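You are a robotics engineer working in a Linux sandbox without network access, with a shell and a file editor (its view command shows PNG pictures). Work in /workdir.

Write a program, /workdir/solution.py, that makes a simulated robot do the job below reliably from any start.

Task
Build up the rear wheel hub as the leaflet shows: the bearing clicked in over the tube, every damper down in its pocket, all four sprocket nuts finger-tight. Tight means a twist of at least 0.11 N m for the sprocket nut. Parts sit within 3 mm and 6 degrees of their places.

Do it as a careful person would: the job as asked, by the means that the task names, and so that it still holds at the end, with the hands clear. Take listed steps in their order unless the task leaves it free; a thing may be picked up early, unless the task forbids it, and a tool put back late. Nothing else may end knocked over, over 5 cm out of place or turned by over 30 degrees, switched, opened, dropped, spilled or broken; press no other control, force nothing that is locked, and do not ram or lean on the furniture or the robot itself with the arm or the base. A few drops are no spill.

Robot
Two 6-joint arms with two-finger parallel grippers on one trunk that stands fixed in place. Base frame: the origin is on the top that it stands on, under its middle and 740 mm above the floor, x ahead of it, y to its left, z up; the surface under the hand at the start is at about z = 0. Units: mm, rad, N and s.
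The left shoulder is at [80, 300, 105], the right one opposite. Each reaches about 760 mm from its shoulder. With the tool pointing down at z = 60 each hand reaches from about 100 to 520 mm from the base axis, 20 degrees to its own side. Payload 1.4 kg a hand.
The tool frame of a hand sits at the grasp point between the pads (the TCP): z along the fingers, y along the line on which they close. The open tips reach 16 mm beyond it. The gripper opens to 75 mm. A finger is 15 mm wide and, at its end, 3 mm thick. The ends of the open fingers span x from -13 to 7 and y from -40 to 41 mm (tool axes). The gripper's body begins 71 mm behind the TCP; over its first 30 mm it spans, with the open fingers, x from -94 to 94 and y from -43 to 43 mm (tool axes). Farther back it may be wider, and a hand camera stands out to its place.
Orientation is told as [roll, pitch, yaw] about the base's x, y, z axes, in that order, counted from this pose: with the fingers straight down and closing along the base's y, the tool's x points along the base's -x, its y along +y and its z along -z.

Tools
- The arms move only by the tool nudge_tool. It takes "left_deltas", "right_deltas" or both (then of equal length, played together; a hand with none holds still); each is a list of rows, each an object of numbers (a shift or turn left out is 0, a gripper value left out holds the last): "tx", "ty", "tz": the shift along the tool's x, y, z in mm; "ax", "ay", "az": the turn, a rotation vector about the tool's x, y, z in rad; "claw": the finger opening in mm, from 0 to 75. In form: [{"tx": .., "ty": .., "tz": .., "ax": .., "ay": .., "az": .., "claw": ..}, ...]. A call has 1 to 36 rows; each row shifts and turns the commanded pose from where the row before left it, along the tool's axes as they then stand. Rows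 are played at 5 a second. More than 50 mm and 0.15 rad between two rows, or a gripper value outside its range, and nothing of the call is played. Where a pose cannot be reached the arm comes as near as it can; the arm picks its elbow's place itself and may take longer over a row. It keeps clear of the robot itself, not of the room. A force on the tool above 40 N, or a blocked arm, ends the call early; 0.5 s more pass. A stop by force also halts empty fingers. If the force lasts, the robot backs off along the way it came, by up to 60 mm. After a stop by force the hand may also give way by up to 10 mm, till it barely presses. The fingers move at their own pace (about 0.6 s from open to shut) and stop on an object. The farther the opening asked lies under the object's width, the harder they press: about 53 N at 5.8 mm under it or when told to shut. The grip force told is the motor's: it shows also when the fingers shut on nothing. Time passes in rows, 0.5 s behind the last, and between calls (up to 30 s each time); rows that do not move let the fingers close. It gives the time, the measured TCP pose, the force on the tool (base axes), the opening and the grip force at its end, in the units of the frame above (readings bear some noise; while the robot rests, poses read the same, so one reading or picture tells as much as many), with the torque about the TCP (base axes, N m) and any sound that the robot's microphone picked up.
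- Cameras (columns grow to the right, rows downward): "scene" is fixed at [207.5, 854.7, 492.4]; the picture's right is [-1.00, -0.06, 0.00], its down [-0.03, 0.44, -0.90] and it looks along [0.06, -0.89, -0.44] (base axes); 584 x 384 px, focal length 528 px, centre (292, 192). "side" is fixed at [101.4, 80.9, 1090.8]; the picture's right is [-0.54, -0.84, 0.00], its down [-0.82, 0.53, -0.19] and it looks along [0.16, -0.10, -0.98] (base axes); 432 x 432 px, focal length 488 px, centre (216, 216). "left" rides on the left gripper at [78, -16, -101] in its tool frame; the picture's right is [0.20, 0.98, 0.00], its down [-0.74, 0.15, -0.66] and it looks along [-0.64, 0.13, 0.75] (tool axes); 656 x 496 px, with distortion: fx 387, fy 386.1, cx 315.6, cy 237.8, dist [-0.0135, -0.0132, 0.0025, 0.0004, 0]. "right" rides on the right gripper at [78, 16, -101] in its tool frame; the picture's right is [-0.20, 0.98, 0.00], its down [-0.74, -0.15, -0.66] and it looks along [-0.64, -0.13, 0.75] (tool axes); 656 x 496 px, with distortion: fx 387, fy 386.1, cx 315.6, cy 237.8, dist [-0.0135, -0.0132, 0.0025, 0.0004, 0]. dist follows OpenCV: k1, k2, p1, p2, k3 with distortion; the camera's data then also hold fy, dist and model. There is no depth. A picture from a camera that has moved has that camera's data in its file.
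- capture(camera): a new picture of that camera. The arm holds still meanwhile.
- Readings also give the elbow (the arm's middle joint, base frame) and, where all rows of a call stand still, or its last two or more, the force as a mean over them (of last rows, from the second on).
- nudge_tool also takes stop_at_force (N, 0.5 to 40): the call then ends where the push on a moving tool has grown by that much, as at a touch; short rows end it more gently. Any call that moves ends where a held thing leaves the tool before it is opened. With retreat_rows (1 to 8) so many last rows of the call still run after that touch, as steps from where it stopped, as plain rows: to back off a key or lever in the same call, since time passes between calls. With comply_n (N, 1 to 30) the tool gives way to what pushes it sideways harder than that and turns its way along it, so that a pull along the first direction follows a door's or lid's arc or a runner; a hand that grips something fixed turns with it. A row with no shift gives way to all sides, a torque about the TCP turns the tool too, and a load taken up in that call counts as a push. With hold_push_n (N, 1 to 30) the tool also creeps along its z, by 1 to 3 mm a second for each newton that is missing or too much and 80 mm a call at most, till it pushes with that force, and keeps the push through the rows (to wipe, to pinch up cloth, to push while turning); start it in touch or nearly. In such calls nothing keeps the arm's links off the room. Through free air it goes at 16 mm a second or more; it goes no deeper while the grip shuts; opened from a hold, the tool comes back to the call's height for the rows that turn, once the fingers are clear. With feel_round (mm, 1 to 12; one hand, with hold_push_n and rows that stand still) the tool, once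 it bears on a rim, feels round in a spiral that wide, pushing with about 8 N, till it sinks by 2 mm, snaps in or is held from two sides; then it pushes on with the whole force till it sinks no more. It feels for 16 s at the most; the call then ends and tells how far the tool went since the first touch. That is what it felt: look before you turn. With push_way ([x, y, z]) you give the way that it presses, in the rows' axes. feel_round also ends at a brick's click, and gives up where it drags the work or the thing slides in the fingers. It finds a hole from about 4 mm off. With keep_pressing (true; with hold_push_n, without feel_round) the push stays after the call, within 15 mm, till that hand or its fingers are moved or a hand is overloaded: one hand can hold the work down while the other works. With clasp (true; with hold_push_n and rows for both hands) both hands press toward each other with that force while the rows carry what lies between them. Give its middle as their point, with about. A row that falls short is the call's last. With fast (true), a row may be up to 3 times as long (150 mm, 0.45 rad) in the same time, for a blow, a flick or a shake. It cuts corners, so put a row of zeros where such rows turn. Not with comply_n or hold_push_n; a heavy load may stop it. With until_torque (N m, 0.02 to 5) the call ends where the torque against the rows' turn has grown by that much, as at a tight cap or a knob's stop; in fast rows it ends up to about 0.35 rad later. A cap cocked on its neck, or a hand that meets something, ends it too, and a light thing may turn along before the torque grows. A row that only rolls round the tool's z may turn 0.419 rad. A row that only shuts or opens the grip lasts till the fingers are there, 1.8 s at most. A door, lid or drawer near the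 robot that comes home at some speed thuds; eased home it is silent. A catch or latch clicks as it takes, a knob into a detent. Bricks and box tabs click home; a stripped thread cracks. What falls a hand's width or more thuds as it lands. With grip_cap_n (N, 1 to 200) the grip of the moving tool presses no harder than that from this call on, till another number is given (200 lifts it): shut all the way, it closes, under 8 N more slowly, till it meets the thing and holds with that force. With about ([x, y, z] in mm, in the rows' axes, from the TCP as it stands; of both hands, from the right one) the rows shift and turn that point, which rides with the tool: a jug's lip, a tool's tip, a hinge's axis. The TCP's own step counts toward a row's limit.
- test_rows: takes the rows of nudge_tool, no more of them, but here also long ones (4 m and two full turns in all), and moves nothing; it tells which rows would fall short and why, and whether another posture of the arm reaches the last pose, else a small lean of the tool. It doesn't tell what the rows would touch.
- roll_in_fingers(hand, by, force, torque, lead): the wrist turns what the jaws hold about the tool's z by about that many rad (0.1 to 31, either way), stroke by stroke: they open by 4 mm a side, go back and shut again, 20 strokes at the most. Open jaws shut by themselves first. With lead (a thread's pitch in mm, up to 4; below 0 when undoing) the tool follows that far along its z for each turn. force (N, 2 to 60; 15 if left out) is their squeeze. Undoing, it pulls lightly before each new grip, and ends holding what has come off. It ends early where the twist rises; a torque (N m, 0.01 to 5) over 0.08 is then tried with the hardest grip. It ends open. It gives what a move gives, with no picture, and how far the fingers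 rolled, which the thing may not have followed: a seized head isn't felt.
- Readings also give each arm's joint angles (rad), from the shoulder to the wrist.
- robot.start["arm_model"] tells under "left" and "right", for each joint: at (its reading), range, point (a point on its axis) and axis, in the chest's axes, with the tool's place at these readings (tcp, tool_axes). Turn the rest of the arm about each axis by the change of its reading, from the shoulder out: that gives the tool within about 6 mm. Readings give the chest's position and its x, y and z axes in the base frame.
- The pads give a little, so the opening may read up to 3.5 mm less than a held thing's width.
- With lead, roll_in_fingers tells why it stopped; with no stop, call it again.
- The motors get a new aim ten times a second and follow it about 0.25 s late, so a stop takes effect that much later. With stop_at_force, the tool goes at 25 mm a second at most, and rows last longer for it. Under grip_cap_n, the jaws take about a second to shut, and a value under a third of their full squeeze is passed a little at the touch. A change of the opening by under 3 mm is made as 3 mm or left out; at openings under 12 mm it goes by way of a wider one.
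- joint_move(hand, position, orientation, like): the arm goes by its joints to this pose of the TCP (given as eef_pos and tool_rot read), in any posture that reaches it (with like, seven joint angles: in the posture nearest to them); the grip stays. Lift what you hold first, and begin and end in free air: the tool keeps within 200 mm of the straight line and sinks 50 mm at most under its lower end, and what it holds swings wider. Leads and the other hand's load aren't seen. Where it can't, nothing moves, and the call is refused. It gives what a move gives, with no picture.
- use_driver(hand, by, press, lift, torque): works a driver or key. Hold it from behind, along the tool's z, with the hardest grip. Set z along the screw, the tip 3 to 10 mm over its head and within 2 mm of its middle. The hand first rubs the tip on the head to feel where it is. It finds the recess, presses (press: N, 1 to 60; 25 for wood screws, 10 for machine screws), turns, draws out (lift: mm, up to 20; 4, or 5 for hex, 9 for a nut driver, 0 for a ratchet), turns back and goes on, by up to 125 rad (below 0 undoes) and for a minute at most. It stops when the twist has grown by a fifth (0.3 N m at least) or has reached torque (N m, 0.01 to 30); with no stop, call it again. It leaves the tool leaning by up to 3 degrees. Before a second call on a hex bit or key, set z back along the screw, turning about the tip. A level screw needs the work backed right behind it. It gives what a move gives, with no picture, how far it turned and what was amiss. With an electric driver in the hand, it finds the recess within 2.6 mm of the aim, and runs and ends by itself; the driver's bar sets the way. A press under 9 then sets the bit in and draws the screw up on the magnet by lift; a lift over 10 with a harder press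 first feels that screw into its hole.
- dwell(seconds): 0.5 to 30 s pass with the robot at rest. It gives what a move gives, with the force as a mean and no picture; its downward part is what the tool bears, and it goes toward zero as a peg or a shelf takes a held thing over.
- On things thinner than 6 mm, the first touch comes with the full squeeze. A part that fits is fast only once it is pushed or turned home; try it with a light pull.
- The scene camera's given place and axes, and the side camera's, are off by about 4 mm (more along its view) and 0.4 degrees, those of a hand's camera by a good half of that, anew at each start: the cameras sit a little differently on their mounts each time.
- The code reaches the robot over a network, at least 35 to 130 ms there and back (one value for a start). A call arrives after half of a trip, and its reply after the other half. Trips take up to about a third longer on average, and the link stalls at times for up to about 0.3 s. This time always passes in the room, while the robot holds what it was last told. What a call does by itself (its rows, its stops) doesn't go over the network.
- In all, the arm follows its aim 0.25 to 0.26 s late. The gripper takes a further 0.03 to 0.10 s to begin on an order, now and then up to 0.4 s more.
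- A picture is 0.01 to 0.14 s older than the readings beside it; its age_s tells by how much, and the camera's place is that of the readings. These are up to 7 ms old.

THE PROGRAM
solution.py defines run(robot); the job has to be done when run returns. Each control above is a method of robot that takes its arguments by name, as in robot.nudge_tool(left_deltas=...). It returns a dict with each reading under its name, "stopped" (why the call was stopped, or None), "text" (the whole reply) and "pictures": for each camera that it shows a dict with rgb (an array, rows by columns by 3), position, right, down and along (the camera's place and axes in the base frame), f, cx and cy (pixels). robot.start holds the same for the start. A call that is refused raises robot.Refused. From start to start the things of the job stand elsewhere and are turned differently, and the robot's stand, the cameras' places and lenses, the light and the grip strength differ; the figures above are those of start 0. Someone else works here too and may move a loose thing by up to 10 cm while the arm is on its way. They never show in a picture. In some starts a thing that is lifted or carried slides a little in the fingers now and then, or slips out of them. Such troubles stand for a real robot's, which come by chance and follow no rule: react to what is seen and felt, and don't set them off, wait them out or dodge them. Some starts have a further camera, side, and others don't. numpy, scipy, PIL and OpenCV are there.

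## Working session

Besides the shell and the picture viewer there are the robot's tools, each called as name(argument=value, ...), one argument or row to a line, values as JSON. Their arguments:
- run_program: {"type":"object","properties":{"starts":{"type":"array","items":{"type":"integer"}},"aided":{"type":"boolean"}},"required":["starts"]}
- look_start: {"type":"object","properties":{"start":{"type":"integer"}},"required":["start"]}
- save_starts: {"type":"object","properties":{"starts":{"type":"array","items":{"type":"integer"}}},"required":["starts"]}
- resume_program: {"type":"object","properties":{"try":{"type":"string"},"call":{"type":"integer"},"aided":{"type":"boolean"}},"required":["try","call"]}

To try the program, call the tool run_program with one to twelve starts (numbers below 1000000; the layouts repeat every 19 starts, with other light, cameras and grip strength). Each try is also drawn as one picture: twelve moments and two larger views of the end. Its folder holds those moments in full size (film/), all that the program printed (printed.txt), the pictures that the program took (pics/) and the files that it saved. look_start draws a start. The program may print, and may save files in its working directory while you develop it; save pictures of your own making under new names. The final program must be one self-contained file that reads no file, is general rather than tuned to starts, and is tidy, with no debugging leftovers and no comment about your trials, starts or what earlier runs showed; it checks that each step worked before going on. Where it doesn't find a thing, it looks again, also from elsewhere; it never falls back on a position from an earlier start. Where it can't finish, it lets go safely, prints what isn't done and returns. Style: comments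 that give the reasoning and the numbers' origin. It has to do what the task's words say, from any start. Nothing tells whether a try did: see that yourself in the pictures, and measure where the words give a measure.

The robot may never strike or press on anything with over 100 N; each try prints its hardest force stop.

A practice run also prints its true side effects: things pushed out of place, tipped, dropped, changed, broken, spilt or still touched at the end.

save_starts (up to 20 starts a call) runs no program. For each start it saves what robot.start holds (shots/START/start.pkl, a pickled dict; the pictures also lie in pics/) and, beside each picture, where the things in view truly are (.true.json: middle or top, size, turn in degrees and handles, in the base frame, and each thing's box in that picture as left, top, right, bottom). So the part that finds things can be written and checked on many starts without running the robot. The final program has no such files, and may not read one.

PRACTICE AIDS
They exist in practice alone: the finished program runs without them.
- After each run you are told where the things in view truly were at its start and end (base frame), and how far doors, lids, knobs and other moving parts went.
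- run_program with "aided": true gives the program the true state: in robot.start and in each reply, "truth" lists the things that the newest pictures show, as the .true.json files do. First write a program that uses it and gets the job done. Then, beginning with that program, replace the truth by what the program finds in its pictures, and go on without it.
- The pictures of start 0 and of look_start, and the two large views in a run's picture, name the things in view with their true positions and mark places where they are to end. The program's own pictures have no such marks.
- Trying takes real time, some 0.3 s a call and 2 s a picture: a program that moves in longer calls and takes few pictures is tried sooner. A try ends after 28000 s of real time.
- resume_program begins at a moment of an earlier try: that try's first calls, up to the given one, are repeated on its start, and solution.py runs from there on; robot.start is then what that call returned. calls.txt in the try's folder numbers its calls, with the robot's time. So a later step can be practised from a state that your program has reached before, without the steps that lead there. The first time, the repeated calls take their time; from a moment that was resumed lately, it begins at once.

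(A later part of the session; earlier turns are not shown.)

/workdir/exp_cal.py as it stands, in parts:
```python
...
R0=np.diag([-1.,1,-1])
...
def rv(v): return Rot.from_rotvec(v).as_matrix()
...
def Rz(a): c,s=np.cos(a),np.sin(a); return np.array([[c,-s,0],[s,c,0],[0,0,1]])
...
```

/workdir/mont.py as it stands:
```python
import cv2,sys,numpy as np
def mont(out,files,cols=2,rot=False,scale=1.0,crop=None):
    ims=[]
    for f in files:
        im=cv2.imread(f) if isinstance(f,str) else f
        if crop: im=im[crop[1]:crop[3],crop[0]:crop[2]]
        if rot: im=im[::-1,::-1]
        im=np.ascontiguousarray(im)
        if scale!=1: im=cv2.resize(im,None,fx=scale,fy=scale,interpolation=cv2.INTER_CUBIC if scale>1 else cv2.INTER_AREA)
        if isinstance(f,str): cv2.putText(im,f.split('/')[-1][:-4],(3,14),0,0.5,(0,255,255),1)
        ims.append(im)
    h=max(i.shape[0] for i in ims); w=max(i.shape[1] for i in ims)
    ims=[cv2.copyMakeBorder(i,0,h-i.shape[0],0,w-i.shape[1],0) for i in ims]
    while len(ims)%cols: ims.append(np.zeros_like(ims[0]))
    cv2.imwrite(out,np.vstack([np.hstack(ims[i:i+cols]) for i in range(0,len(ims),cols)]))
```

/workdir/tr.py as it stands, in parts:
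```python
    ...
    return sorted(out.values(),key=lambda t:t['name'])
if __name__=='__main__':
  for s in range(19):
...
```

run_program(
  starts=[0,1],
  aided=true,
)

```text
start 0: the program ran to its end; ended at 119 s after 134 calls; force stops 0; side effects: none; picture: runs/004_start0/film.png
truly, at the start (base frame, mm): long distance tube middle [217.0, 50.0, 34.0], turned -81.0 degrees; black rubber damper middle [478.0, -142.0, 22.0], turned 29.0 degrees; black rubber damper middle [449.0, 37.0, 22.0], turned -144.0 degrees; black rubber damper middle [339.0, -272.0, 22.0], turned -81.0 degrees; black rubber damper middle [435.0, -333.0, 22.0], turned 110.0 degrees; sprocket carrier middle [280.0, 170.0, 33.0], turned -90.0 degrees; gold sprocket middle [392.0, 282.0, 29.0], turned -90.0 degrees; short black axle collar middle [263.0, -274.0, 24.0], turned -95.0 degrees; orange wheel bearing middle [149.0, 13.0, 6.0], turned -129.0 degrees; sprocket nut middle [390.0, -129.0, 19.0], turned 40.0 degrees; sprocket nut middle [439.0, -205.0, 19.0], turned 172.0 degrees; sprocket nut middle [197.0, -106.0, 7.0], turned -58.0 degrees; sprocket nut middle [242.0, -336.0, 19.0], turned 88.0 degrees; orange shop t-shirt middle [408.0, 583.0, 44.0], its own corners (two of the hem, then the upper outer ends) [[400.0, 677.0, 3.0], [426.0, 573.0, 2.0], [279.0, 664.0, 12.0], [467.0, 652.0, 1.0]], the middle of its top edge [376.0, 473.0, 5.0], 12% lying open; rear wheel hub middle [315.0, 10.0, 49.0], turned -90.0 degrees; hub parts board middle [350.0, 10.0, 13.0], turned -90.0 degrees
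truly, at the end (base frame, mm): long distance tube middle [217.0, 50.0, 34.0], turned -81.0 degrees; black rubber damper middle [478.0, -142.0, 22.0], turned 29.0 degrees; black rubber damper middle [449.0, 37.0, 22.0], turned -144.0 degrees; black rubber damper middle [339.0, -272.0, 22.0], turned -81.0 degrees; black rubber damper middle [435.0, -333.0, 22.0], turned 110.0 degrees; sprocket carrier middle [280.0, 170.0, 33.0], turned -90.0 degrees; gold sprocket middle [392.0, 282.0, 29.0], turned -90.0 degrees; short black axle collar middle [263.0, -274.0, 24.0], turned -95.0 degrees; orange wheel bearing middle [149.0, 13.0, 6.0], turned -129.0 degrees; sprocket nut middle [390.0, -129.0, 19.0], turned 40.0 degrees; sprocket nut middle [439.0, -205.0, 19.0], turned 172.0 degrees; sprocket nut middle [197.0, -106.0, 7.0], turned -58.0 degrees; sprocket nut middle [242.0, -336.0, 19.0], turned 88.0 degrees; orange shop t-shirt middle [408.0, 583.0, 44.0], its own corners (two of the hem, then the upper outer ends) [[400.0, 677.0, 3.0], [426.0, 573.0, 2.0], [279.0, 664.0, 12.0], [467.0, 652.0, 1.0]], the middle of its top edge [376.0, 473.0, 5.0], 12% lying open; rear wheel hub middle [315.0, 10.0, 49.0], turned -90.0 degrees; hub parts board middle [350.0, 10.0, 13.0], turned -90.0 degrees
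 ] err [-0.8 -1.1 -1.5] rot [0.1 0.3 0.1] F [ 3.1 -0.5  1.5] dq [-3.  3.  3. -1.  2.  5.]
l 102.6 cmd [390.5 288.   90. ] err [ 0.3 -0.9 -0.7] rot [0.1 0.2 0.1] F [2.1 0.3 0.7] dq [-2.  3. -1. -1.  2.  6.]
l 103.3 cmd [390.5 289.5  90. ] err [-0.2 -0.9 -1.1] rot [0.1 0.2 0.1] F [3.3 0.5 0.8] dq [-3.  3.  3. -0.  2.  4.]
l 104.2 cmd [390.5 288.   90. ] err [-0.7 -0.7 -1. ] rot [ 0.1  0.2 -0.1] F [ 0.9  0.4 -0.7] dq [-4.  1.  3. -1.  2.  2.]
l 105.0 cmd [390.5 286.5  90. ] err [-0.7  0.3 -1. ] rot [ 0.1  0.2 -0.2] F [ 0.6  0.5 -0.5] dq [-2.  1.  3. -1.  2. -2.]
l 105.7 cmd [390.5 285.   90. ] err [-0.6  0.1 -1.2] rot [ 0.1  0.2 -0.2] F [2.7 0.2 0.3] dq [-1.  1.  6. -3.  2. -2.]
l 106.5 cmd [390.5 283.5  90. ] err [-0.6 -0.6 -0.9] rot [ 0.   0.2 -0.2] F [-0.7  0.  -0.6] dq [-2.  0.  4. -1.  0. -1.]
l 107.3 cmd [390.5 282.   90. ] err [ 0.2  0.1 -0.6] rot [ 0.   0.1 -0.2] F [-2.5  0.1 -1.5] dq [ 0.  2.  1. -1.  0. -2.]
l 108.1 cmd [390.5 280.5  90. ] err [ 0.4 -0.2 -0.5] rot [ 0.   0.  -0.2] F [-2.6  0.5 -0.5] dq [-1.  2. -0. -1.  0. -2.]
l 108.9 cmd [390.5 280.5  91.5] err [ 0.7 -0.1 -0.7] rot [ 0.   0.  -0.2] F [-2.7  0.4 -0.2] dq [-1.  2.  1. -3.  0. -2.]
l 109.8 cmd [390.5 280.5  93. ] err [ 0.5 -0.1 -1.4] rot [ 0.   0.1 -0.2] F [-3.6  0.6 -2.7] dq [-1.  2.  2. -4.  0. -2.]
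l 110.8 cmd [390.5 280.5  94.5] err [-0.2 -0.1 -1.7] rot [ 0.   0.2 -0.2] F [-0.4  0.5 -1.9] dq [-1.  1.  5. -5.  0. -2.]
l 111.7 cmd [390.5 280.5  96. ] err [ 0.   0.4 -1.6] rot [ 0.   0.2 -0.1] F [-1.3  0.  -1.7] dq [-1.  3.  4. -3.  0. -2.]
l 112.6 cmd [390.5 280.5  97.5] err [-1.   0.  -2.1] rot [ 0.   0.2 -0.1] F [ 0.3 -0.3 -1.6] dq [-1. -1.  9. -5.  0. -2.]
l 113.5 cmd [390.5 280.5  96. ] err [-1.1  0.1 -1. ] rot [ 0.   0.2 -0.1] F [2.2 0.6 0.2] dq [-1. -1.  6. -1.  0. -2.]
l 114.4 cmd [390.5 280.5  94.5] err [-0.4  0.1  0.1] rot [ 0.   0.1 -0.1] F [ 0.5 -0.2  0.6] dq [-1.  1.  0.  2.  0. -2.]
l 115.3 cmd [390.5 280.5  93. ] err [-0.8  0.  -0.1] rot [ 0.   0.2 -0.1] F [0.6 0.6 0.3] dq [-1. -2.  2.  1.  0. -2.]
l 116.2 cmd [390.5 280.5  91.5] err [-0.2 -0.5 -0.5] rot [ 0.   0.1 -0.1] F [-0.1  1.2  1.4] dq [-3. -0.  3.  0.  0. -1.]
l 117.1 cmd [390.5 280.5  90. ] err [-0.6 -0.4 -0.8] rot [ 0.   0.1 -0.1] F [0.6 0.7 0.8] dq [-1. -0.  5. -1.  0. -1.]
l 118.0 cmd [390.5 280.5  88.5] err [-0.9  0.  -0.6] rot [ 0.   0.2 -0.1] F [ 4.9 -0.6  1.1] dq [-1. -1.  3.  2.  0. -1.]
l 119.3 cmd [330. 300. 190.] err [-0.2 -0.6 -1.2] rot [0.1 0.1 0.1] F [-0.2 -0.4 -2. ] dq [-3. -2.  6. -3.  3.  5.]

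start 1: the program ran to its end; ended at 111 s after 128 calls; force stops 0; side effects: none; picture: runs/004_start1/film.png
truly, at the start (base frame, mm): long distance tube middle [185.0, -19.0, 22.0], turned -82.0 degrees; black rubber damper middle [463.0, 2.0, 22.0], turned 144.0 degrees; black rubber damper middle [430.0, -95.0, 22.0], turned -2.0 degrees; black rubber damper middle [328.0, -197.0, 22.0], turned 109.0 degrees; black rubber damper middle [256.0, -323.0, 17.0], turned -67.0 degrees; sprocket carrier middle [280.0, 220.0, 33.0], turned -90.0 degrees; gold sprocket middle [392.0, 332.0, 29.0], turned -90.0 degrees; short black axle collar middle [180.0, -202.0, 12.0], turned 69.0 degrees; orange wheel bearing middle [148.0, -94.0, 6.0], turned -161.0 degrees; sprocket nut middle [319.0, -135.0, 19.0], turned 179.0 degrees; sprocket nut middle [377.0, -51.0, 19.0], turned -150.0 degrees; sprocket nut middle [203.0, 97.0, 7.0], turned -133.0 degrees; sprocket nut middle [417.0, -330.0, 7.0], turned -48.0 degrees; rear wheel hub middle [315.0, 60.0, 49.0], turned -90.0 degrees; hub parts board middle [350.0, 60.0, 13.0], turned -90.0 degrees; orange shop t-shirt middle [408.0, 633.0, 44.0], its own corners (two of the hem, then the upper outer ends) [[400.0, 727.0, 3.0], [426.0, 623.0, 2.0], [279.0, 714.0, 12.0], [467.0, 702.0, 1.0]], the middle of its top edge [376.0, 523.0, 5.0], 12% lying open
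truly, at the end (base frame, mm): long distance tube middle [185.0, -19.0, 22.0], turned -82.0 degrees; black rubber damper middle [463.0, 2.0, 22.0], turned 144.0 degrees; black rubber damper middle [430.0, -95.0, 22.0], turned -2.0 degrees; black rubber damper middle [328.0, -197.0, 22.0], turned 109.0 degrees; black rubber damper middle [256.0, -323.0, 17.0], turned -67.0 degrees; sprocket carrier middle [280.0, 220.0, 33.0], turned -90.0 degrees; gold sprocket middle [392.0, 332.0, 29.0], turned -90.0 degrees; short black axle collar middle [180.0, -202.0, 12.0], turned 69.0 degrees; orange wheel bearing middle [148.0, -94.0, 6.0], turned -161.0 degrees; sprocket nut middle [319.0, -135.0, 19.0], turned 179.0 degrees; sprocket nut middle [377.0, -51.0, 19.0], turned -150.0 degrees; sprocket nut middle [203.0, 97.0, 7.0], turned -133.0 degrees; sprocket nut middle [417.0, -330.0, 7.0], turned -48.0 degrees; rear wheel hub middle [315.0, 60.0, 49.0], turned -90.0 degrees; hub parts board middle [350.0, 60.0, 13.0], turned -90.0 degrees; orange shop t-shirt middle [408.0, 633.0, 44.0], its own corners (two of the hem, then the upper outer ends) [[400.0, 727.0, 3.0], [426.0, 623.0, 2.0], [279.0, 714.0, 12.0], [467.0, 702.0, 1.0]], the middle of its top edge [376.0, 523.0, 5.0], 12% lying open
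2 -0.9 -1.4] rot [-0.   0.3  0.1] F [-1.  -1.2 -0.7] dq [-2. -1.  8. -2.  0.  3.]
l 95.3 cmd [390.5 338.   90. ] err [-0.5 -1.  -0.5] rot [-0.   0.2  0.1] F [-1.7 -0.9 -0.1] dq [-2. -2.  3.  0.  0.  4.]
l 96.1 cmd [390.5 339.5  90. ] err [-0.6 -1.  -0.5] rot [-0.   0.1  0.1] F [-1.4  0.2  0. ] dq [-3. -3.  4. -0.  0.  4.]
l 96.9 cmd [390.5 338.   90. ] err [-0.8  0.  -0.4] rot [-0.   0.1 -0. ] F [-0.5 -0.1 -0.3] dq [-0. -2.  3.  0.  0.  0.]
l 97.6 cmd [390.5 336.5  90. ] err [-0.3 -0.2 -0.5] rot [-0.   0.1 -0.1] F [0.3 0.8 0.8] dq [-2. -1.  2.  0.  0. -2.]
l 98.4 cmd [390.5 335.   90. ] err [-0.4 -0.2 -0.4] rot [-0.   0.1 -0.2] F [0.2 0.6 0.2] dq [-1. -1.  1.  1.  0. -2.]
l 99.2 cmd [390.5 333.5  90. ] err [-0.2  0.  -0.4] rot [-0.   0.1 -0.2] F [1.2 0.5 0.1] dq [-1.  0.  0.  1.  0. -3.]
l 99.9 cmd [390.5 332.   90. ] err [-0.2  0.9 -0.4] rot [-0.   0.1 -0.2] F [ 0.  -0.8 -0.1] dq [ 2.  1.  1.  1.  0. -5.]
l 100.7 cmd [390.5 330.5  90. ] err [-0.2  1.6  0.1] rot [-0.   0.1 -0.2] F [-0.5  0.3 -0.3] dq [ 3.  1. -2.  2.  0. -7.]
l 101.5 cmd [390.5 330.5  91.5] err [ 0.1  1.3 -0.3] rot [-0.   0.1 -0.2] F [-1.8  0.2 -1.7] dq [ 3.  2. -1.  1.  0. -6.]
l 102.3 cmd [390.5 330.5  93. ] err [ 0.4  0.7 -0.2] rot [-0.   0.1 -0.2] F [-1.7  0.2 -0.4] dq [ 1.  2. -2.  2.  0. -4.]
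l 103.1 cmd [390.5 330.5  94.5] err [ 0.3 -0.1 -1.3] rot [-0.   0.1 -0.2] F [ 2.6  0.1 -1. ] dq [ 0.  2.  3. -2.  0. -4.]
l 103.9 cmd [390.5 330.5  96. ] err [ 0.4  0.  -0.3] rot [-0.   0.1 -0.1] F [-2.5 -0.2 -1.3] dq [ 0.  2. -1.  0.  0. -2.]
l 104.8 cmd [390.5 330.5  97.5] err [ 0.1  0.3 -0.5] rot [-0.   0.1 -0.1] F [ 1.3 -0.3 -0.4] dq [ 0.  2.  0.  0.  0. -2.]
l 105.6 cmd [390.5 330.5  96. ] err [-0.4 -0.4 -0.2] rot [-0.   0.2 -0.1] F [-0.3  0.7  1.3] dq [-2.  2. -0.  2.  0. -2.]
l 106.4 cmd [390.5 330.5  94.5] err [-0.1  0.  -0.2] rot [-0.   0.2 -0.1] F [-0.9 -0.9  0.3] dq [ 0.  1.  0.  3.  0. -2.]
l 107.3 cmd [390.5 330.5  93. ] err [-0.3  0.4 -0.2] rot [-0.   0.2 -0.1] F [0.6 0.1 0.8] dq [ 0.  1.  2.  2.  0. -2.]
l 108.1 cmd [390.5 330.5  91.5] err [-0.5  0.1 -0.4] rot [-0.   0.2 -0.1] F [1.4 0.5 1.4] dq [ 0.  1.  3.  1.  0. -2.]
l 108.9 cmd [390.5 330.5  90. ] err [-0.9  0.8  0.4] rot [-0.   0.2 -0. ] F [ 2.  -0.3  1.8] dq [ 1.  0. -1.  4.  0. -2.]
l 109.8 cmd [390.5 330.5  88.5] err [-0.6  0.6 -0.1] rot [-0.   0.2 -0. ] F [ 1.3 -1.1  1. ] dq [ 1. -0.  0.  1.  0. -2.]
l 111.2 cmd [330. 300. 190.] err [ 0.7  1.2 -3.5] rot [-0.1 -0.1 -0. ] F [3.6 0.1 2.6] dq [  5.  -4.  18. -17.  -4.  -5.]
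```

```bash
cd /workdir; ls runs runs/004_start0; cat runs/004_start0/printed.txt | cut -c1-190 | sed 's/  */ /g' | tail -n 55
```

```text
runs:
002_start0
003_start0
003_start1
004_start0
004_start1

runs/004_start0:
calls.txt
data.pkl
film
film.png
pics
printed.txt
solution.py
l 46.5 cmd [302.6 1.6 115. ] err [-0.6 1.4 -0.5] rot [ 0.3 -0.1 0.3] F [-3.2 4.6 -2.6] dq [-1. -1. 6. -1. 3. 5.]
l 47.9 cmd [281.9 25.1 190. ] err [-0.4 0.7 -1.1] rot [-0.1 0.1 -0.1] F [-1.6 3.8 -3.2] dq [ 2. -6. 10. -6. -1. -3.]
l 51.2 cmd [315.5 9.4 130. ] err [-1.3 0.7 -0.5] rot [ 0.3 -0.1 -0.3] F [0.9 0. 1.7] dq [-3. -4. 7. -2. 5. -3.]
l 53.8 cmd [330. 300. 190.] err [0.3 0.9 1.1] rot [ 0.4 -0.3 0.4] F [ 3.2 -0.7 2.7] dq [-0. -4. -1. -1. 9. 5.]
l 55.2 cmd [279.5 170.3 130. ] err [-1.8 -0.7 -1.1] rot [-0. 0.4 -0.3] F [ 1.9 -0.6 1.9] dq [-4. 0. 4. -0. -5. -2.]
l 56.3 cmd [292.9 162.4 110. ] err [-1.1 0.1 -1.3] rot [ 0.3 -0.2 0.1] F [-3.4 2. -1.7] dq [-5. -4. 9. -5. 7. 5.]
l 57.2 cmd [292.9 162.4 75. ] err [-1.6 -0.6 -1.2] rot [ 0.3 -0.3 -0. ] F [1.3 0. 1.7] dq [-7. -5. 10. -7. 7. 7.]
l 59.5 cmd [293.4 176.7 125. ] err [ 0.2 0.3 -1.6] rot [ 0.2 0.1 -0.2] F [ 1.1 -1.1 -0.3] dq [-1. 3. 5. -5. 2. -1.]
l 61.6 cmd [284.5 184.3 125. ] err [-0.3 -0.3 -0.8] rot [-0. -0.1 -0.4] F [-4.5 0.5 -2.7] dq [-2. -2. 5. -4. 0. -2.]
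l 66.5 cmd [280.6 155. 125. ] err [-1.4 0.3 -0.1] rot [0.1 0.2 0.2] F [-1.3 1.2 -0.4] dq [ 0. -1. 2. 4. -2. 4.]
l 68.5 cmd [269.6 159.2 125. ] err [-0.7 0. -0.3] rot [0. 0. 0.3] F [ 2.4 -2.3 2.7] dq [-3. -0. 3. -1. 0. 6.]
l 71.8 cmd [300.7 157.8 100. ] err [-0.3 -0.1 -0.7] rot [ 0.1 -0.1 -0.4] F [-4.1 2.8 -1.1] dq [-4. -4. 7. -5. 2. -5.]
l 73.5 cmd [387.2 282.3 130. ] err [0.6 0.8 1. ] rot [0.1 0.2 0. ] F [ 2.8 -0.1 0.5] dq [ 2. 6. -11. 8. 2. -2.]
l 74.6 cmd [407. 281.2 110. ] err [-0.5 1.4 0.5] rot [ 0.2 -0. 0.1] F [-2.4 -0.4 -0.6] dq [ 2. -2. 3. -0. 3. 0.]
l 75.5 cmd [407. 281.2 75. ] err [-0.3 0.4 0.3] rot [ 0.2 -0.3 0. ] F [1.2 0.5 1.7] dq [ 0. -9. 9. -8. 3. 0.]
l 77.9 cmd [400.8 294.2 110. ] err [ 0.4 0.1 -2. ] rot [ 0.2 0. -0.4] F [-2.5 0.5 -2.5] dq [-3. 3. 4. -7. 5. -5.]
l 79.8 cmd [389.4 296.8 110. ] err [ 0. -0.9 -1. ] rot [-0.1 0.1 -0.3] F [ 1.1 0.6 -0.6] dq [-3. 2. 0. -1. -2. -3.]
l 84.7 cmd [399.4 269. 110. ] err [-0. -0.1 -0.6] rot [-0.1 -0. 0.1] F [-2.2 1.5 -1.4] dq [ 2. -1. 4. -3. -4. 0.]
l 86.6 cmd [387.8 267.6 110. ] err [ 0.3 0.3 -1.3] rot [-0.1 0.2 0.2] F [ 5.3 -0.3 1.4] dq [ 3. 4. -2. 1. -2. 1.]
skip 0 -0.2 100
l 89.9 cmd [392. 282. 90.] err [-0.2 -0.4 0. ] rot [ 0. 0.1 -0.2] F [-5.1 0.6 -1.6] dq [-2. 1. 1. 2. 0. -2.]
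l 90.7 cmd [393.5 282. 90. ] err [ 0.9 -0.7 0.3] rot [ 0. 0. -0.2] F [-3.1 -0.1 -1.6] dq [-2. 4. -4. 1. 0. -2.]
l 91.5 cmd [395. 282. 90.] err [ 0.7 -0.8 0.5] rot [ 0. 0. -0.2] F [-4.2 -0.4 -1. ] dq [-2. 1. -3. 2. 0. -2.]
l 92.3 cmd [396.5 282. 90. ] err [ 0.3 -0.8 -0.5] rot [ 0. 0. -0.2] F [-4.4 0.6 -1.1] dq [-2. 1. -0. -0. 0. -1.]
l 93.1 cmd [398. 282. 90.] err [-0.1 -0.3 -0.3] rot [ 0. 0. -0.1] F [-3.8 0.5 -1.5] dq [-1. -0. 2. -2. 0. -1.]
l 93.9 cmd [399.5 282. 90. ] err [ 0. 0. -0.3] rot [ 0.1 -0. -0.1] F [-6.5 -1. -1.3] dq [-1. -1. 3. -3. 2. -1.]
l 94.7 cmd [398. 282. 90.] err [-0.4 0.1 -1.4] rot [ 0. 0.2 -0.1] F [ 4.7 -1.2 0. ] dq [-1. -0. 6. -3. 0. -1.]
l 95.6 cmd [396.5 282. 90. ] err [ 0.1 -0.1 -0.9] rot [ 0. 0.2 -0.1] F [1.6 0.1 0.2] dq [-0. 4. -0. -0. 0. -1.]
l 96.5 cmd [395. 282. 90.] err [ 0. -0.4 -0.4] rot [ 0. 0.2 -0.2] F [ 4.2 -0.4 0.5] dq [-2. 3. -2. 2. 0. -2.]
l 97.4 cmd [393.5 282. 90. ] err [-0.5 -0.1 -1. ] rot [ 0. 0.3 -0.2] F [-0.6 0.5 0.1] dq [-0. 2. 3. 1. 0. -2.]
l 98.3 cmd [392. 282. 90.] err [-0.1 -0.4 -1. ] rot [ 0. 0.3 -0.2] F [ 2.8 -0.6 0.7] dq [-2. 3. 2. 1. 0. -2.]
l 99.2 cmd [390.5 282. 90. ] err [-0.1 0. -1.4] rot [ 0. 0.3 -0.1] F [ 4.4 -1. -0.9] dq [ 0. 4. 1. -1. 0. -2.]
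l 100.2 cmd [390.5 283.5 90. ] err [-0.3 -1. -1.5] rot [ 0. 0.3 -0.1] F [ 3.4 -0.5 0.6] dq [-4. 2. 2. -1. 0. 2.]
l 101.0 cmd [390.5 285. 90. ] err [-0.3 -0.9 -0.9] rot [0.1 0.2 0.1] F [2. 0. 0.6] dq [-3. 3. 2. -1. 2. 5.]
l 101.8 cmd [390.5 286.5 90. ] err [-0.8 -1.1 -1.5] rot [0.1 0.3 0.1] F [ 3.1 -0.5 1.5] dq [-3. 3. 3. -1. 2. 5.]
l 102.6 cmd [390.5 288. 90. ] err [ 0.3 -0.9 -0.7] rot [0.1 0.2 0.1] F [2.1 0.3 0.7] dq [-2. 3. -1. -1. 2. 6.]
l 103.3 cmd [390.5 289.5 90. ] err [-0.2 -0.9 -1.1] rot [0.1 0.2 0.1] F [3.3 0.5 0.8] dq [-3. 3. 3. -0. 2. 4.]
l 104.2 cmd [390.5 288. 90. ] err [-0.7 -0.7 -1. ] rot [ 0.1 0.2 -0.1] F [ 0.9 0.4 -0.7] dq [-4. 1. 3. -1. 2. 2.]
l 105.0 cmd [390.5 286.5 90. ] err [-0.7 0.3 -1. ] rot [ 0.1 0.2 -0.2] F [ 0.6 0.5 -0.5] dq [-2. 1. 3. -1. 2. -2.]
l 105.7 cmd [390.5 285. 90. ] err [-0.6 0.1 -1.2] rot [ 0.1 0.2 -0.2] F [2.7 0.2 0.3] dq [-1. 1. 6. -3. 2. -2.]
l 106.5 cmd [390.5 283.5 90. ] err [-0.6 -0.6 -0.9] rot [ 0. 0.2 -0.2] F [-0.7 0. -0.6] dq [-2. 0. 4. -1. 0. -1.]
l 107.3 cmd [390.5 282. 90. ] err [ 0.2 0.1 -0.6] rot [ 0. 0.1 -0.2] F [-2.5 0.1 -1.5] dq [ 0. 2. 1. -1. 0. -2.]
l 108.1 cmd [390.5 280.5 90. ] err [ 0.4 -0.2 -0.5] rot [ 0. 0. -0.2] F [-2.6 0.5 -0.5] dq [-1. 2. -0. -1. 0. -2.]
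l 108.9 cmd [390.5 280.5 91.5] err [ 0.7 -0.1 -0.7] rot [ 0. 0. -0.2] F [-2.7 0.4 -0.2] dq [-1. 2. 1. -3. 0. -2.]
l 109.8 cmd [390.5 280.5 93. ] err [ 0.5 -0.1 -1.4] rot [ 0. 0.1 -0.2] F [-3.6 0.6 -2.7] dq [-1. 2. 2. -4. 0. -2.]
l 110.8 cmd [390.5 280.5 94.5] err [-0.2 -0.1 -1.7] rot [ 0. 0.2 -0.2] F [-0.4 0.5 -1.9] dq [-1. 1. 5. -5. 0. -2.]
l 111.7 cmd [390.5 280.5 96. ] err [ 0. 0.4 -1.6] rot [ 0. 0.2 -0.1] F [-1.3 0. -1.7] dq [-1. 3. 4. -3. 0. -2.]
l 112.6 cmd [390.5 280.5 97.5] err [-1. 0. -2.1] rot [ 0. 0.2 -0.1] F [ 0.3 -0.3 -1.6] dq [-1. -1. 9. -5. 0. -2.]
l 113.5 cmd [390.5 280.5 96. ] err [-1.1 0.1 -1. ] rot [ 0. 0.2 -0.1] F [2.2 0.6 0.2] dq [-1. -1. 6. -1. 0. -2.]
l 114.4 cmd [390.5 280.5 94.5] err [-0.4 0.1 0.1] rot [ 0. 0.1 -0.1] F [ 0.5 -0.2 0.6] dq [-1. 1. 0. 2. 0. -2.]
l 115.3 cmd [390.5 280.5 93. ] err [-0.8 0. -0.1] rot [ 0. 0.2 -0.1] F [0.6 0.6 0.3] dq [-1. -2. 2. 1. 0. -2.]
l 116.2 cmd [390.5 280.5 91.5] err [-0.2 -0.5 -0.5] rot [ 0. 0.1 -0.1] F [-0.1 1.2 1.4] dq [-3. -0. 3. 0. 0. -1.]
l 117.1 cmd [390.5 280.5 90. ] err [-0.6 -0.4 -0.8] rot [ 0. 0.1 -0.1] F [0.6 0.7 0.8] dq [-1. -0. 5. -1. 0. -1.]
l 118.0 cmd [390.5 280.5 88.5] err [-0.9 0. -0.6] rot [ 0. 0.2 -0.1] F [ 4.9 -0.6 1.1] dq [-1. -1. 3. 2. 0. -1.]
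l 119.3 cmd [330. 300. 190.] err [-0.2 -0.6 -1.2] rot [0.1 0.1 0.1] F [-0.2 -0.4 -2. ] dq [-3. -2. 6. -3. 3. 5.]
```

```bash
cd /workdir
python3 -c "
import pickle,cv2
from mont import mont
D=pickle.load(open('runs/004_start0/data.pkl','rb'))['shots']
print([(i,s['tag'][:4],s['hand'][0]) for i,s in enumerate(D)][:42])
im=lambda i: D[i]['pic']['rgb'][:,:,::-1]
mont('v/a.png',[im(i) for i in (0,5,14,23,25,33)],3,False)
print(D[0]['truth'][:2])
"
```

```text
[(0, 'hub', 'r'), (1, 'hub', 'r'), (2, 'hub', 'r'), (3, 'hub', 'r'), (4, 'hub', 'r'), (5, 'hub', 'r'), (6, 'hub', 'r'), (7, 'hub', 'r'), (8, 'hub', 'r'), (9, 'hub', 'r'), (10, 'hub', 'r'), (11, 'hub', 'r'), (12, 'hub', 'l'), (13, 'hub', 'l'), (14, 'hub', 'l'), (15, 'hub', 'l'), (16, 'hub', 'l'), (17, 'hub', 'l'), (18, 'hub', 'l'), (19, 'hub', 'l'), (20, 'hub', 'l'), (21, 'hub', 'l'), (22, 'hub', 'l'), (23, 'hub', 'l'), (24, 'spro', 'l'), (25, 'spro', 'l'), (26, 'spro', 'l'), (27, 'spro', 'l'), (28, 'spro', 'l'), (29, 'spro', 'l'), (30, 'spro', 'l'), (31, 'spro', 'l'), (32, 'gold', 'l'), (33, 'gold', 'l'), (34, 'gold', 'l'), (35, 'gold', 'l'), (36, 'gold', 'l'), (37, 'gold', 'l'), (38, 'gold', 'l'), (39, 'step', 'l'), (40, 'step', 'l'), (41, 'step', 'l')]
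[{'name': 'long distance tube', 'centre': [217.0, 50.0, 34.0], 'size': [19.0, 19.0, 44.0], 'yaw': -81.0, 'tilt': 0, 'foot_top_z': [12.0, 56.0]}, {'name': 'black rubber damper', 'centre': [478.0, -142.0, 22.0], 'size': [34.0, 74.0, 20.0], 'yaw': 29.0, 'tilt': 0, 'foot_top_z': [12.0, 32.0]}]
```

View /workdir/v/a.png

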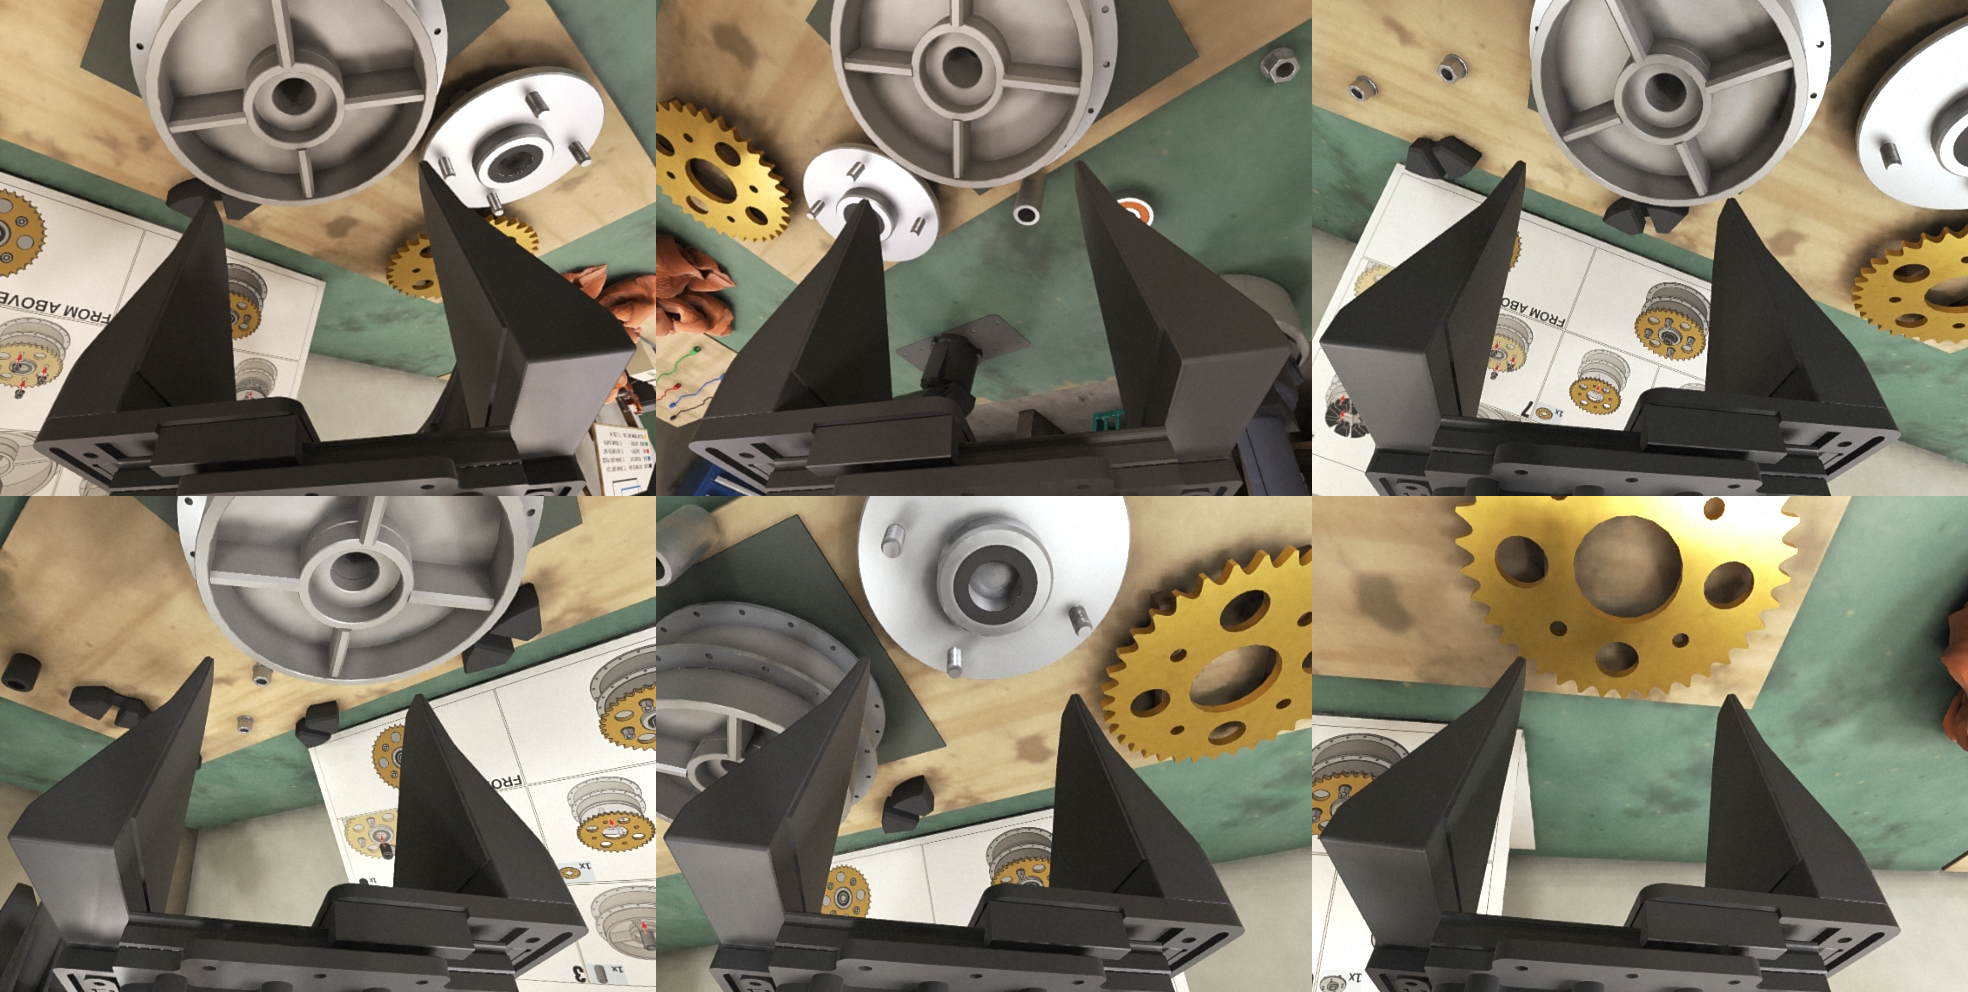

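```bash
cd /workdir; cat > ef.py <<'E'
# development edge-fit library
import numpy as np, cv2, pickle
from scipy.spatial.transform import Rotation as Rot
from base1 import *
class View:
    def __init__(s,pic):
        s.rgb=pic['rgb']; s.R=np.array([pic['right'],pic['down'],pic['along']]).T
        u,_,vt=np.linalg.svd(s.R); s.R=u@vt; s.p=np.array(pic['position'],float); s.R0=s.R.copy(); s.p0=s.p.copy()
        s.f=pic['f']; s.fy=pic.get('fy',s.f); s.cx=pic['cx']; s.cy=pic['cy']; s.d=np.array(pic.get('dist',np.zeros(5)),float)
        im=cv2.GaussianBlur(np.sqrt(s.rgb.astype(np.float32)/255+0.01),(0,0),0.8)
        s.gx=cv2.Sobel(im,-1,1,0)/8; s.gy=cv2.Sobel(im,-1,0,1)/8; s.mask=np.zeros(s.rgb.shape[:2],np.uint8)
    def pc(s,c):
        z=np.maximum(c[...,2],1); x=np.clip(c[...,0]/z,-1.6,1.6); y=np.clip(c[...,1]/z,-1.6,1.6); r=x*x+y*y; k1,k2,p1,p2,k3=s.d
        g=1+r*(k1+r*(k2+r*k3))
        return np.stack([s.f*(x*g+2*p1*x*y+p2*(r+2*x*x))+s.cx, s.fy*(y*g+p1*(r+2*y*y)+2*p2*x*y)+s.cy],-1)
    def proj(s,P): return s.pc((np.asarray(P,float)-s.p)@s.R)
    def ray(s,uv):
        K=np.array([[s.f,0,s.cx],[0,s.fy,s.cy],[0,0,1]])
        n=cv2.undistortPoints(np.asarray(uv,float).reshape(-1,1,2),K,s.d).reshape(-1,2)
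        return np.c_[n,np.ones(len(n))]@s.R.T
    def at(s,uv,z):
        d=s.ray(uv); return s.p+d*((z-s.p[2])/d[:,2])[:,None]
    def samp(s,im,uv):
        sh=uv.shape[:-1]; m=uv.reshape(-1,2).astype(np.float32); n=len(m); pad=(-n)%1000
        m=np.r_[m,np.zeros((pad,2),np.float32)].reshape(-1,1000,2)
        o=cv2.remap(im,m,None,cv2.INTER_LINEAR,borderValue=0)
        return o.reshape(n+pad,-1)[:n].reshape(*sh,-1)
    def free(s,uv):
        h,w=s.mask.shape; i=(uv[...,0]>2)&(uv[...,0]<w-3)&(uv[...,1]>2)&(uv[...,1]<h-3)
        return i&(s.samp(s.mask,uv)[...,0]==0)
    def edges(s,P,T,rng):
        uv=s.proj(P); t=s.proj(P+T*0.1)-uv; n=np.stack([-t[:,1],t[:,0]],1); n/=np.linalg.norm(n,axis=1,keepdims=True)+1e-12
        o=np.arange(-rng-1,rng+1.01,0.5); q=uv[:,None]+n[:,None]*o[None,:,None]
        g=np.linalg.norm(s.samp(s.gx,q)*n[:,None,0:1]+s.samp(s.gy,q)*n[:,None,1:2],axis=2)
        pk=(g[:,1:-1]>=g[:,:-2])&(g[:,1:-1]>g[:,2:]); sc=np.sqrt(g[:,1:-1])*pk*np.exp(-0.5*(o[1:-1]/rng)**2*2)
        k=sc.argmax(1)+1; i=np.arange(len(P)); a,b,c=g[i,k-1],g[i,k],g[i,k+1]
        d=o[k]+0.25*(a-c)/np.minimum(a-2*b+c,-1e-9)
        good=(sc.max(1)>0)&(b>0.008)&s.free(uv)
        return uv+n*d[:,None],n,good,b
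    def ortho(s,z,c,half,res=0.25):
        g=np.arange(-half,half,res); X,Y=np.meshgrid(c[0]+g,c[1]-g)
        return cv2.remap(s.rgb[:,:,::-1],s.proj(np.stack([X,Y,X*0+z],-1)).astype(np.float32),None,cv2.INTER_CUBIC)
def circle(c,r,n=60,a0=0,a1=2*np.pi):
    a=a0+(a1-a0)*(np.arange(n)+.5)/n
    return np.array(c)+r*np.stack([np.cos(a),np.sin(a),0*a],1),np.stack([-np.sin(a),np.cos(a),0*a],1)
def seg(a,b,n=10):
    a=np.array(a,float); b=np.array(b,float); t=(np.arange(n)+.5)/n
    return a+(b-a)*t[:,None],np.tile((b-a)/np.linalg.norm(b-a),(n,1))
def cat(l): return np.vstack([x[0] for x in l]),np.vstack([x[1] for x in l])
def draw(v,P,sc=2,col=(0,255,0),im=None):
    if im is None: im=cv2.resize(v.rgb[:,:,::-1],None,fx=sc,fy=sc,interpolation=cv2.INTER_CUBIC)
    for u in (v.proj(P)+.5)*sc-.5:
        if abs(u).max()<5000: cv2.circle(im,(int(round(u[0]*16)),int(round(u[1]*16))),12,col,-1,cv2.LINE_AA,4)
    return im
RM=[[(208,195),(226,220),(240,395),(310,392),(325,435),(470,424),(416,160),(428,155),(656,335),(656,496),(0,496),(30,430),(80,345)]]
def fingermask(v,hand):
    p=np.array(RM[0]); 
    if hand=='left': p=p*[-1,1]+[630,0]
    cv2.fillPoly(v.mask,[p.astype(np.int32)],255); v.mask=cv2.dilate(v.mask,np.ones((15,15),np.uint8))
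E
python3 -c "
from ef import *
from mont import mont
D=pickle.load(open('runs/004_start0/data.pkl','rb'))['shots']
ims=[]
for i in (0,5,14):
    v=View(D[i]['pic'])
    P,T=cat([circle((315,10,84),r) for r in (65,61,22,18)]+[circle((280,170,36),60),circle((392,282,32),22),seg((215,-360,12),(215,380,12),100),seg((485,-360,12),(485,380,12),100)])
    ims.append(draw(v,P,1))
mont('v/a.png',ims,3)
"
```

```text
(no output)
```

View /workdir/v/a.png

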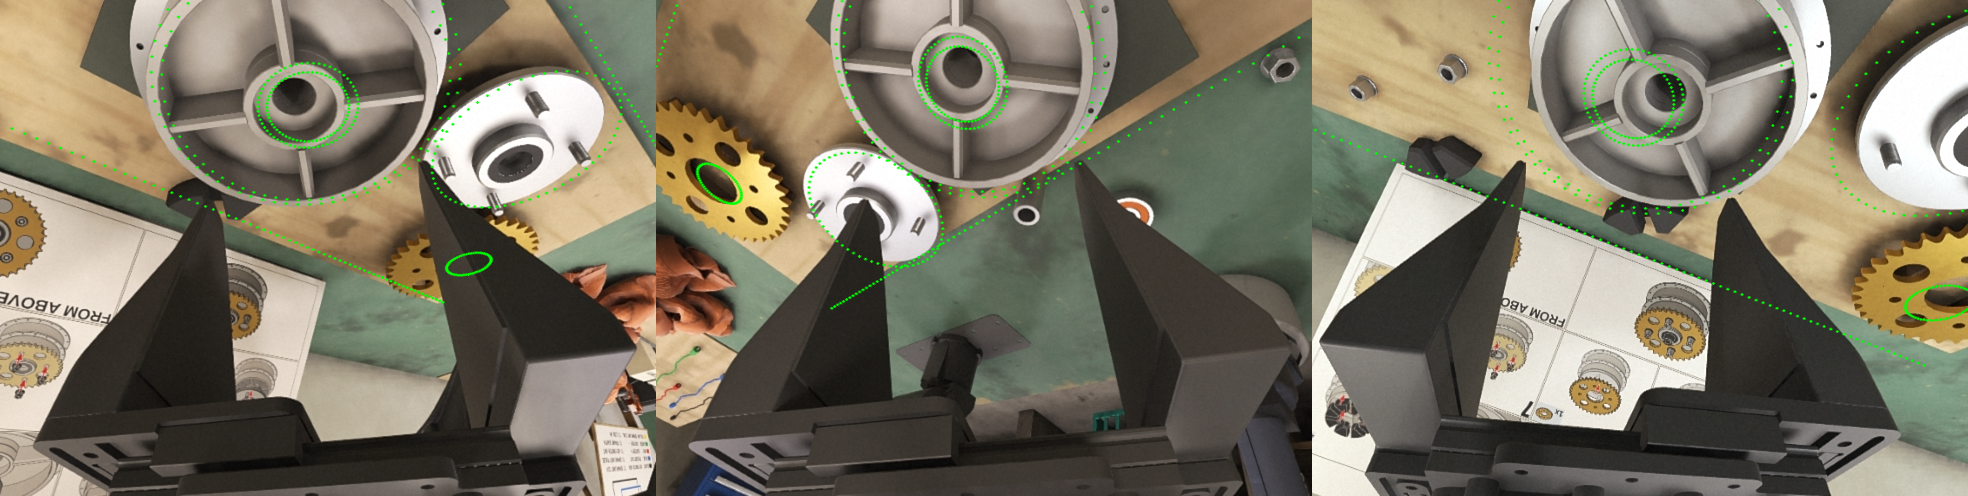

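```bash
cd /workdir; cat > ba1.py <<'E'
from ef import *
from mont import mont
from scipy.optimize import least_squares
import sys
G=dict(r1=66,r2=62,r3=22.5,r4=18.5,zb=84,r5=10.5,zs=72,w=2.5,zr=82,m=85,sc=22.5,sR=45,sr=11,bR=42,br=4.5,a1=0,a2=np.pi/4,zd=35,cb=22,zcb=47,ck=16,zck=49,ci=10)
def model(g,hub):
    H=np.array([hub[0],hub[1],0.]); C=H+[-35,160,0]; S=H+[77,272,32]; Z=np.array([0,0,1.]); l={}
    l['rim']=cat([circle(H+84*Z,g['r1'],90),circle(H+84*Z,g['r2'],90)])
    l['boss']=cat([circle(H+g['zb']*Z,g['r3'],40),circle(H+g['zb']*Z,g['r4'],40),circle(H+g['zs']*Z,g['r5'],30)])
    rb=[]
    for k in range(4):
        A=Rz(np.pi/4+k*np.pi/2)
        for s in (-1,1): rb.append(seg(H+A@[27,s*g['w'],g['zr']],H+A@[57,s*g['w'],g['zr']],8))
    l['rib']=cat(rb)
    B=H+[35,0,12]
    l['board']=cat([seg(B+[s*135,-370,0],B+[s*135,370,0],90) for s in (-1,1)]+[seg(B+[-135,s*370,0],B+[135,s*370,0],30) for s in (-1,1)])
    m=g['m']; M=H+14*Z
    l['mat']=cat([seg(M+Rz(k*np.pi/2)@[m,s*m,0],M+Rz(k*np.pi/2)@[m,s*(m-30),0],6) for k in range(4) for s in (-1,1)])
    l['spr']=cat([circle(S,g['sc'],40)]+[circle(S+Rz(g['a1']+k*np.pi/2)@[g['sR'],0,0],g['sr'],20) for k in range(4)]+[circle(S+Rz(g['a2']+k*np.pi/2)@[g['bR'],0,0],g['br'],10) for k in range(4)])
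    l['car']=cat([circle(C+g['zd']*Z,60,60),circle(C+g['zck']*Z,g['ck'],30),circle(C+g['zck']*Z,g['ci'],20)])
    return l
def setpose(v,x): v.R=rv(x[:3])@v.R0; v.p=v.p0+x[3:6]
def score(v,P,T):
    uv=v.proj(P); t=v.proj(P+T*.1)-uv; n=np.stack([-t[:,1],t[:,0]],1); n/=np.linalg.norm(n,axis=1,keepdims=True)+1e-9
    g=np.linalg.norm(v.samp(v.bx,uv)*n[:,0:1]+v.samp(v.by,uv)*n[:,1:2],axis=1)
    return (np.minimum(g,0.025)*v.free(uv)).sum()
def fitpose(v,P,T,rngs,x):
    for rng in rngs:
        setpose(v,x); e,n,good,b=v.edges(P,T,rng); good&=((P-v.p)@v.R[:,2]>40)
        def res(x):
            setpose(v,x); return np.r_[((v.proj(P[good])-e[good])*n[good]).sum(1),x[:3]*5,x[3:]/20]
        x=least_squares(res,x,loss='cauchy',f_scale=max(.4,rng/5),x_scale=[.01]*3+[1]*3).x
    r=res(x); return x,(abs(r)<.7).sum()
def coarse(v,P,T,piv):
    v.bx=cv2.GaussianBlur(v.gx,(0,0),1.2); v.by=cv2.GaussianBlur(v.gy,(0,0),1.2)
    best=[]
    for a in np.arange(-.13,.131,.01):
        for b in np.arange(-.13,.131,.01):
            x=np.r_[v.R0@[a,b,0],0,0,0]; setpose(v,x); best.append((score(v,P,T),x))
    best.sort(key=lambda t:-t[0]); return [b[1] for b in best[:10]]
if __name__=='__main__':
  for run,hub in (('004_start0',(315,10)),('004_start1',(315,60))):
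    D=pickle.load(open(f'runs/{run}/data.pkl','rb'))['shots']; l=model(G,hub); X={}; ims=[]
    for i,s in enumerate(D):
        if s['tag']!='hub': continue
        v=View(s['pic']); fingermask(v,s['hand'])
        P,T=cat([l[k] for k in ('rim','boss','rib')]); P2,T2=cat([l[k] for k in ('rim','boss','rib','board')])
        c=[fitpose(v,P2,T2,(3,2),fitpose(v,P,T,(10,6,4),x)[0]) for x in coarse(v,P,T,None)]
        x,n=max(c,key=lambda t:t[1]); X[i]=x; setpose(v,x)
        print(i,s['hand'][0],np.degrees(x[:3]).round(1),x[3:].round(1),n)
        if i in (0,5,14): ims.append(draw(v,cat(list(l.values()))[0],1))
        if i==0: o=v.ortho(32,(hub[0]+77,hub[1]+272),80,.4)
    pickle.dump(X,open(f'runs/{run}_X.pkl','wb'))
    if run[-1]=='0': mont('v/a.png',ims,3)
E
time python3 ba1.py
```

```text
0 r [0.5 0.9 1.1] [-1.   1.   2.1] 161
1 r [2.4 1.9 1.5] [ 2.1 -3.8  1. ] 181
2 r [ 1.5  0.5 -0.6] [-4.2 -2.9 -2.4] 169
3 r [ 0.8 -0.9 -0.8] [-5.7 -5.9  5.8] 142
4 r [0.2 4.  0.5] [ 5.7  2.1 -4.7] 134
5 r [ 0.4 -1.5 -0.1] [-10.8  -5.1   8.4] 176
6 r [2.7 1.  0.7] [-2.9 -5.2 -0.4] 182
7 r [-1.5 -0.3 -0.7] [-4.6  9.9  3.4] 152
8 r [-1.8 -1.1 -0.9] [-4.1  9.1 -0.3] 137
9 r [-0.2 -0.4  0.4] [-1.1  2.3  2.3] 139
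10 r [1.7 2.5 0.5] [ 5.3 -1.3  7.2] 187
11 r [ 0.1  1.7 -0.1] [1.  0.6 4.4] 167
12 l [-4.7 -5.  -1.4] [-12.4  -0.   -1.2] 150
13 l [-3.7 -4.4 -1.5] [-11.2  -4.3  -0.9] 155
14 l [-2.   4.  -2.3] [18.3 -3.4 18.4] 144
15 l [-1.3 -4.3 -1.8] [-10.   -3.3   2.1] 170
16 l [-1.2 -4.9 -1.6] [-10.4  -1.2  -0.8] 125
17 l [-0.8 -4.  -1.3] [-9.  -5.4  5.2] 176
18 l [-6.6 -7.  -2.4] [-14.7  10.9  -9.1] 126
19 l [-4.4 -3.2 -2.4] [-6.7 -1.  10.3] 142
20 l [-5.3  0.  -1.8] [ 1.2 -5.5  8.1] 154
21 l [-7.8 -1.6  4.5] [-10.7   1.6   4.3] 107
22 l [-11.   -2.2   1.8] [-9.2 13.8 -8.4] 144
23 l [-3.5 -4.9 -1.3] [-12.   -3.8   0.8] 151
0 r [-1.6  0.  -0.8] [-1.   7.   2.4] 152
1 r [-0.5  0.6 -0.7] [-1.9 -1.7  1.4] 150
2 r [-3.2 -1.5 -0.7] [-7.5  3.   0.8] 129
3 r [-1.7 -4.5 -2. ] [-19.7  -1.4   3.1] 137
4 r [-1.6  0.4 -0.9] [-0.8  7.5  3.8] 197
5 r [-0.8  1.5 -0.7] [ 3.1  3.1 10.1] 171
6 r [-3.5 -0.  -0.1] [ 4.9  5.8 -5.1] 149
7 r [ 3.  -1.1 -0.2] [ -3.8 -15.2   7.4] 151
8 r [-1.7  0.5 -1.3] [0.6 5.4 3.4] 150
9 l [ 3.5 -2.1  0. ] [-2.1 -5.1  2.4] 134
10 l [ 0.1 -0.8 -1.7] [1.9 4.1 2.7] 134
11 l [ 1.5 -3.2 -1.1] [-6.1  1.8 -4.4] 123
12 l [ 1.6 -4.3 -1.3] [-10.2   0.9  -3.7] 130
13 l [ 2.6 -3.7 -2.6] [-7.6  0.3 -3.8] 132
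14 l [ 6.3 -2.4  0.6] [ -1.2 -13.3  -6.6] 130
15 l [ 4.4 -2.5  0.1] [-10.7  -4.    9.3] 146
16 l [-0.5 -1.7 -0.8] [ 1.4  4.3 -1.9] 154
17 l [ 2.2 -3.6 -1. ] [-8.9 -5.   5.8] 133
18 l [ 2.5  0.1 -1.3] [ 4.1 -4.7  6.5] 146
19 l [-0.1 -2.3 -0. ] [-3.5  9.6  2.9] 186
20 l [ 3.5 -0.7  2.1] [-1.4 -7.8  5.2] 124
real	0m40.913s
user	0m40.789s
sys	0m0.224s
```

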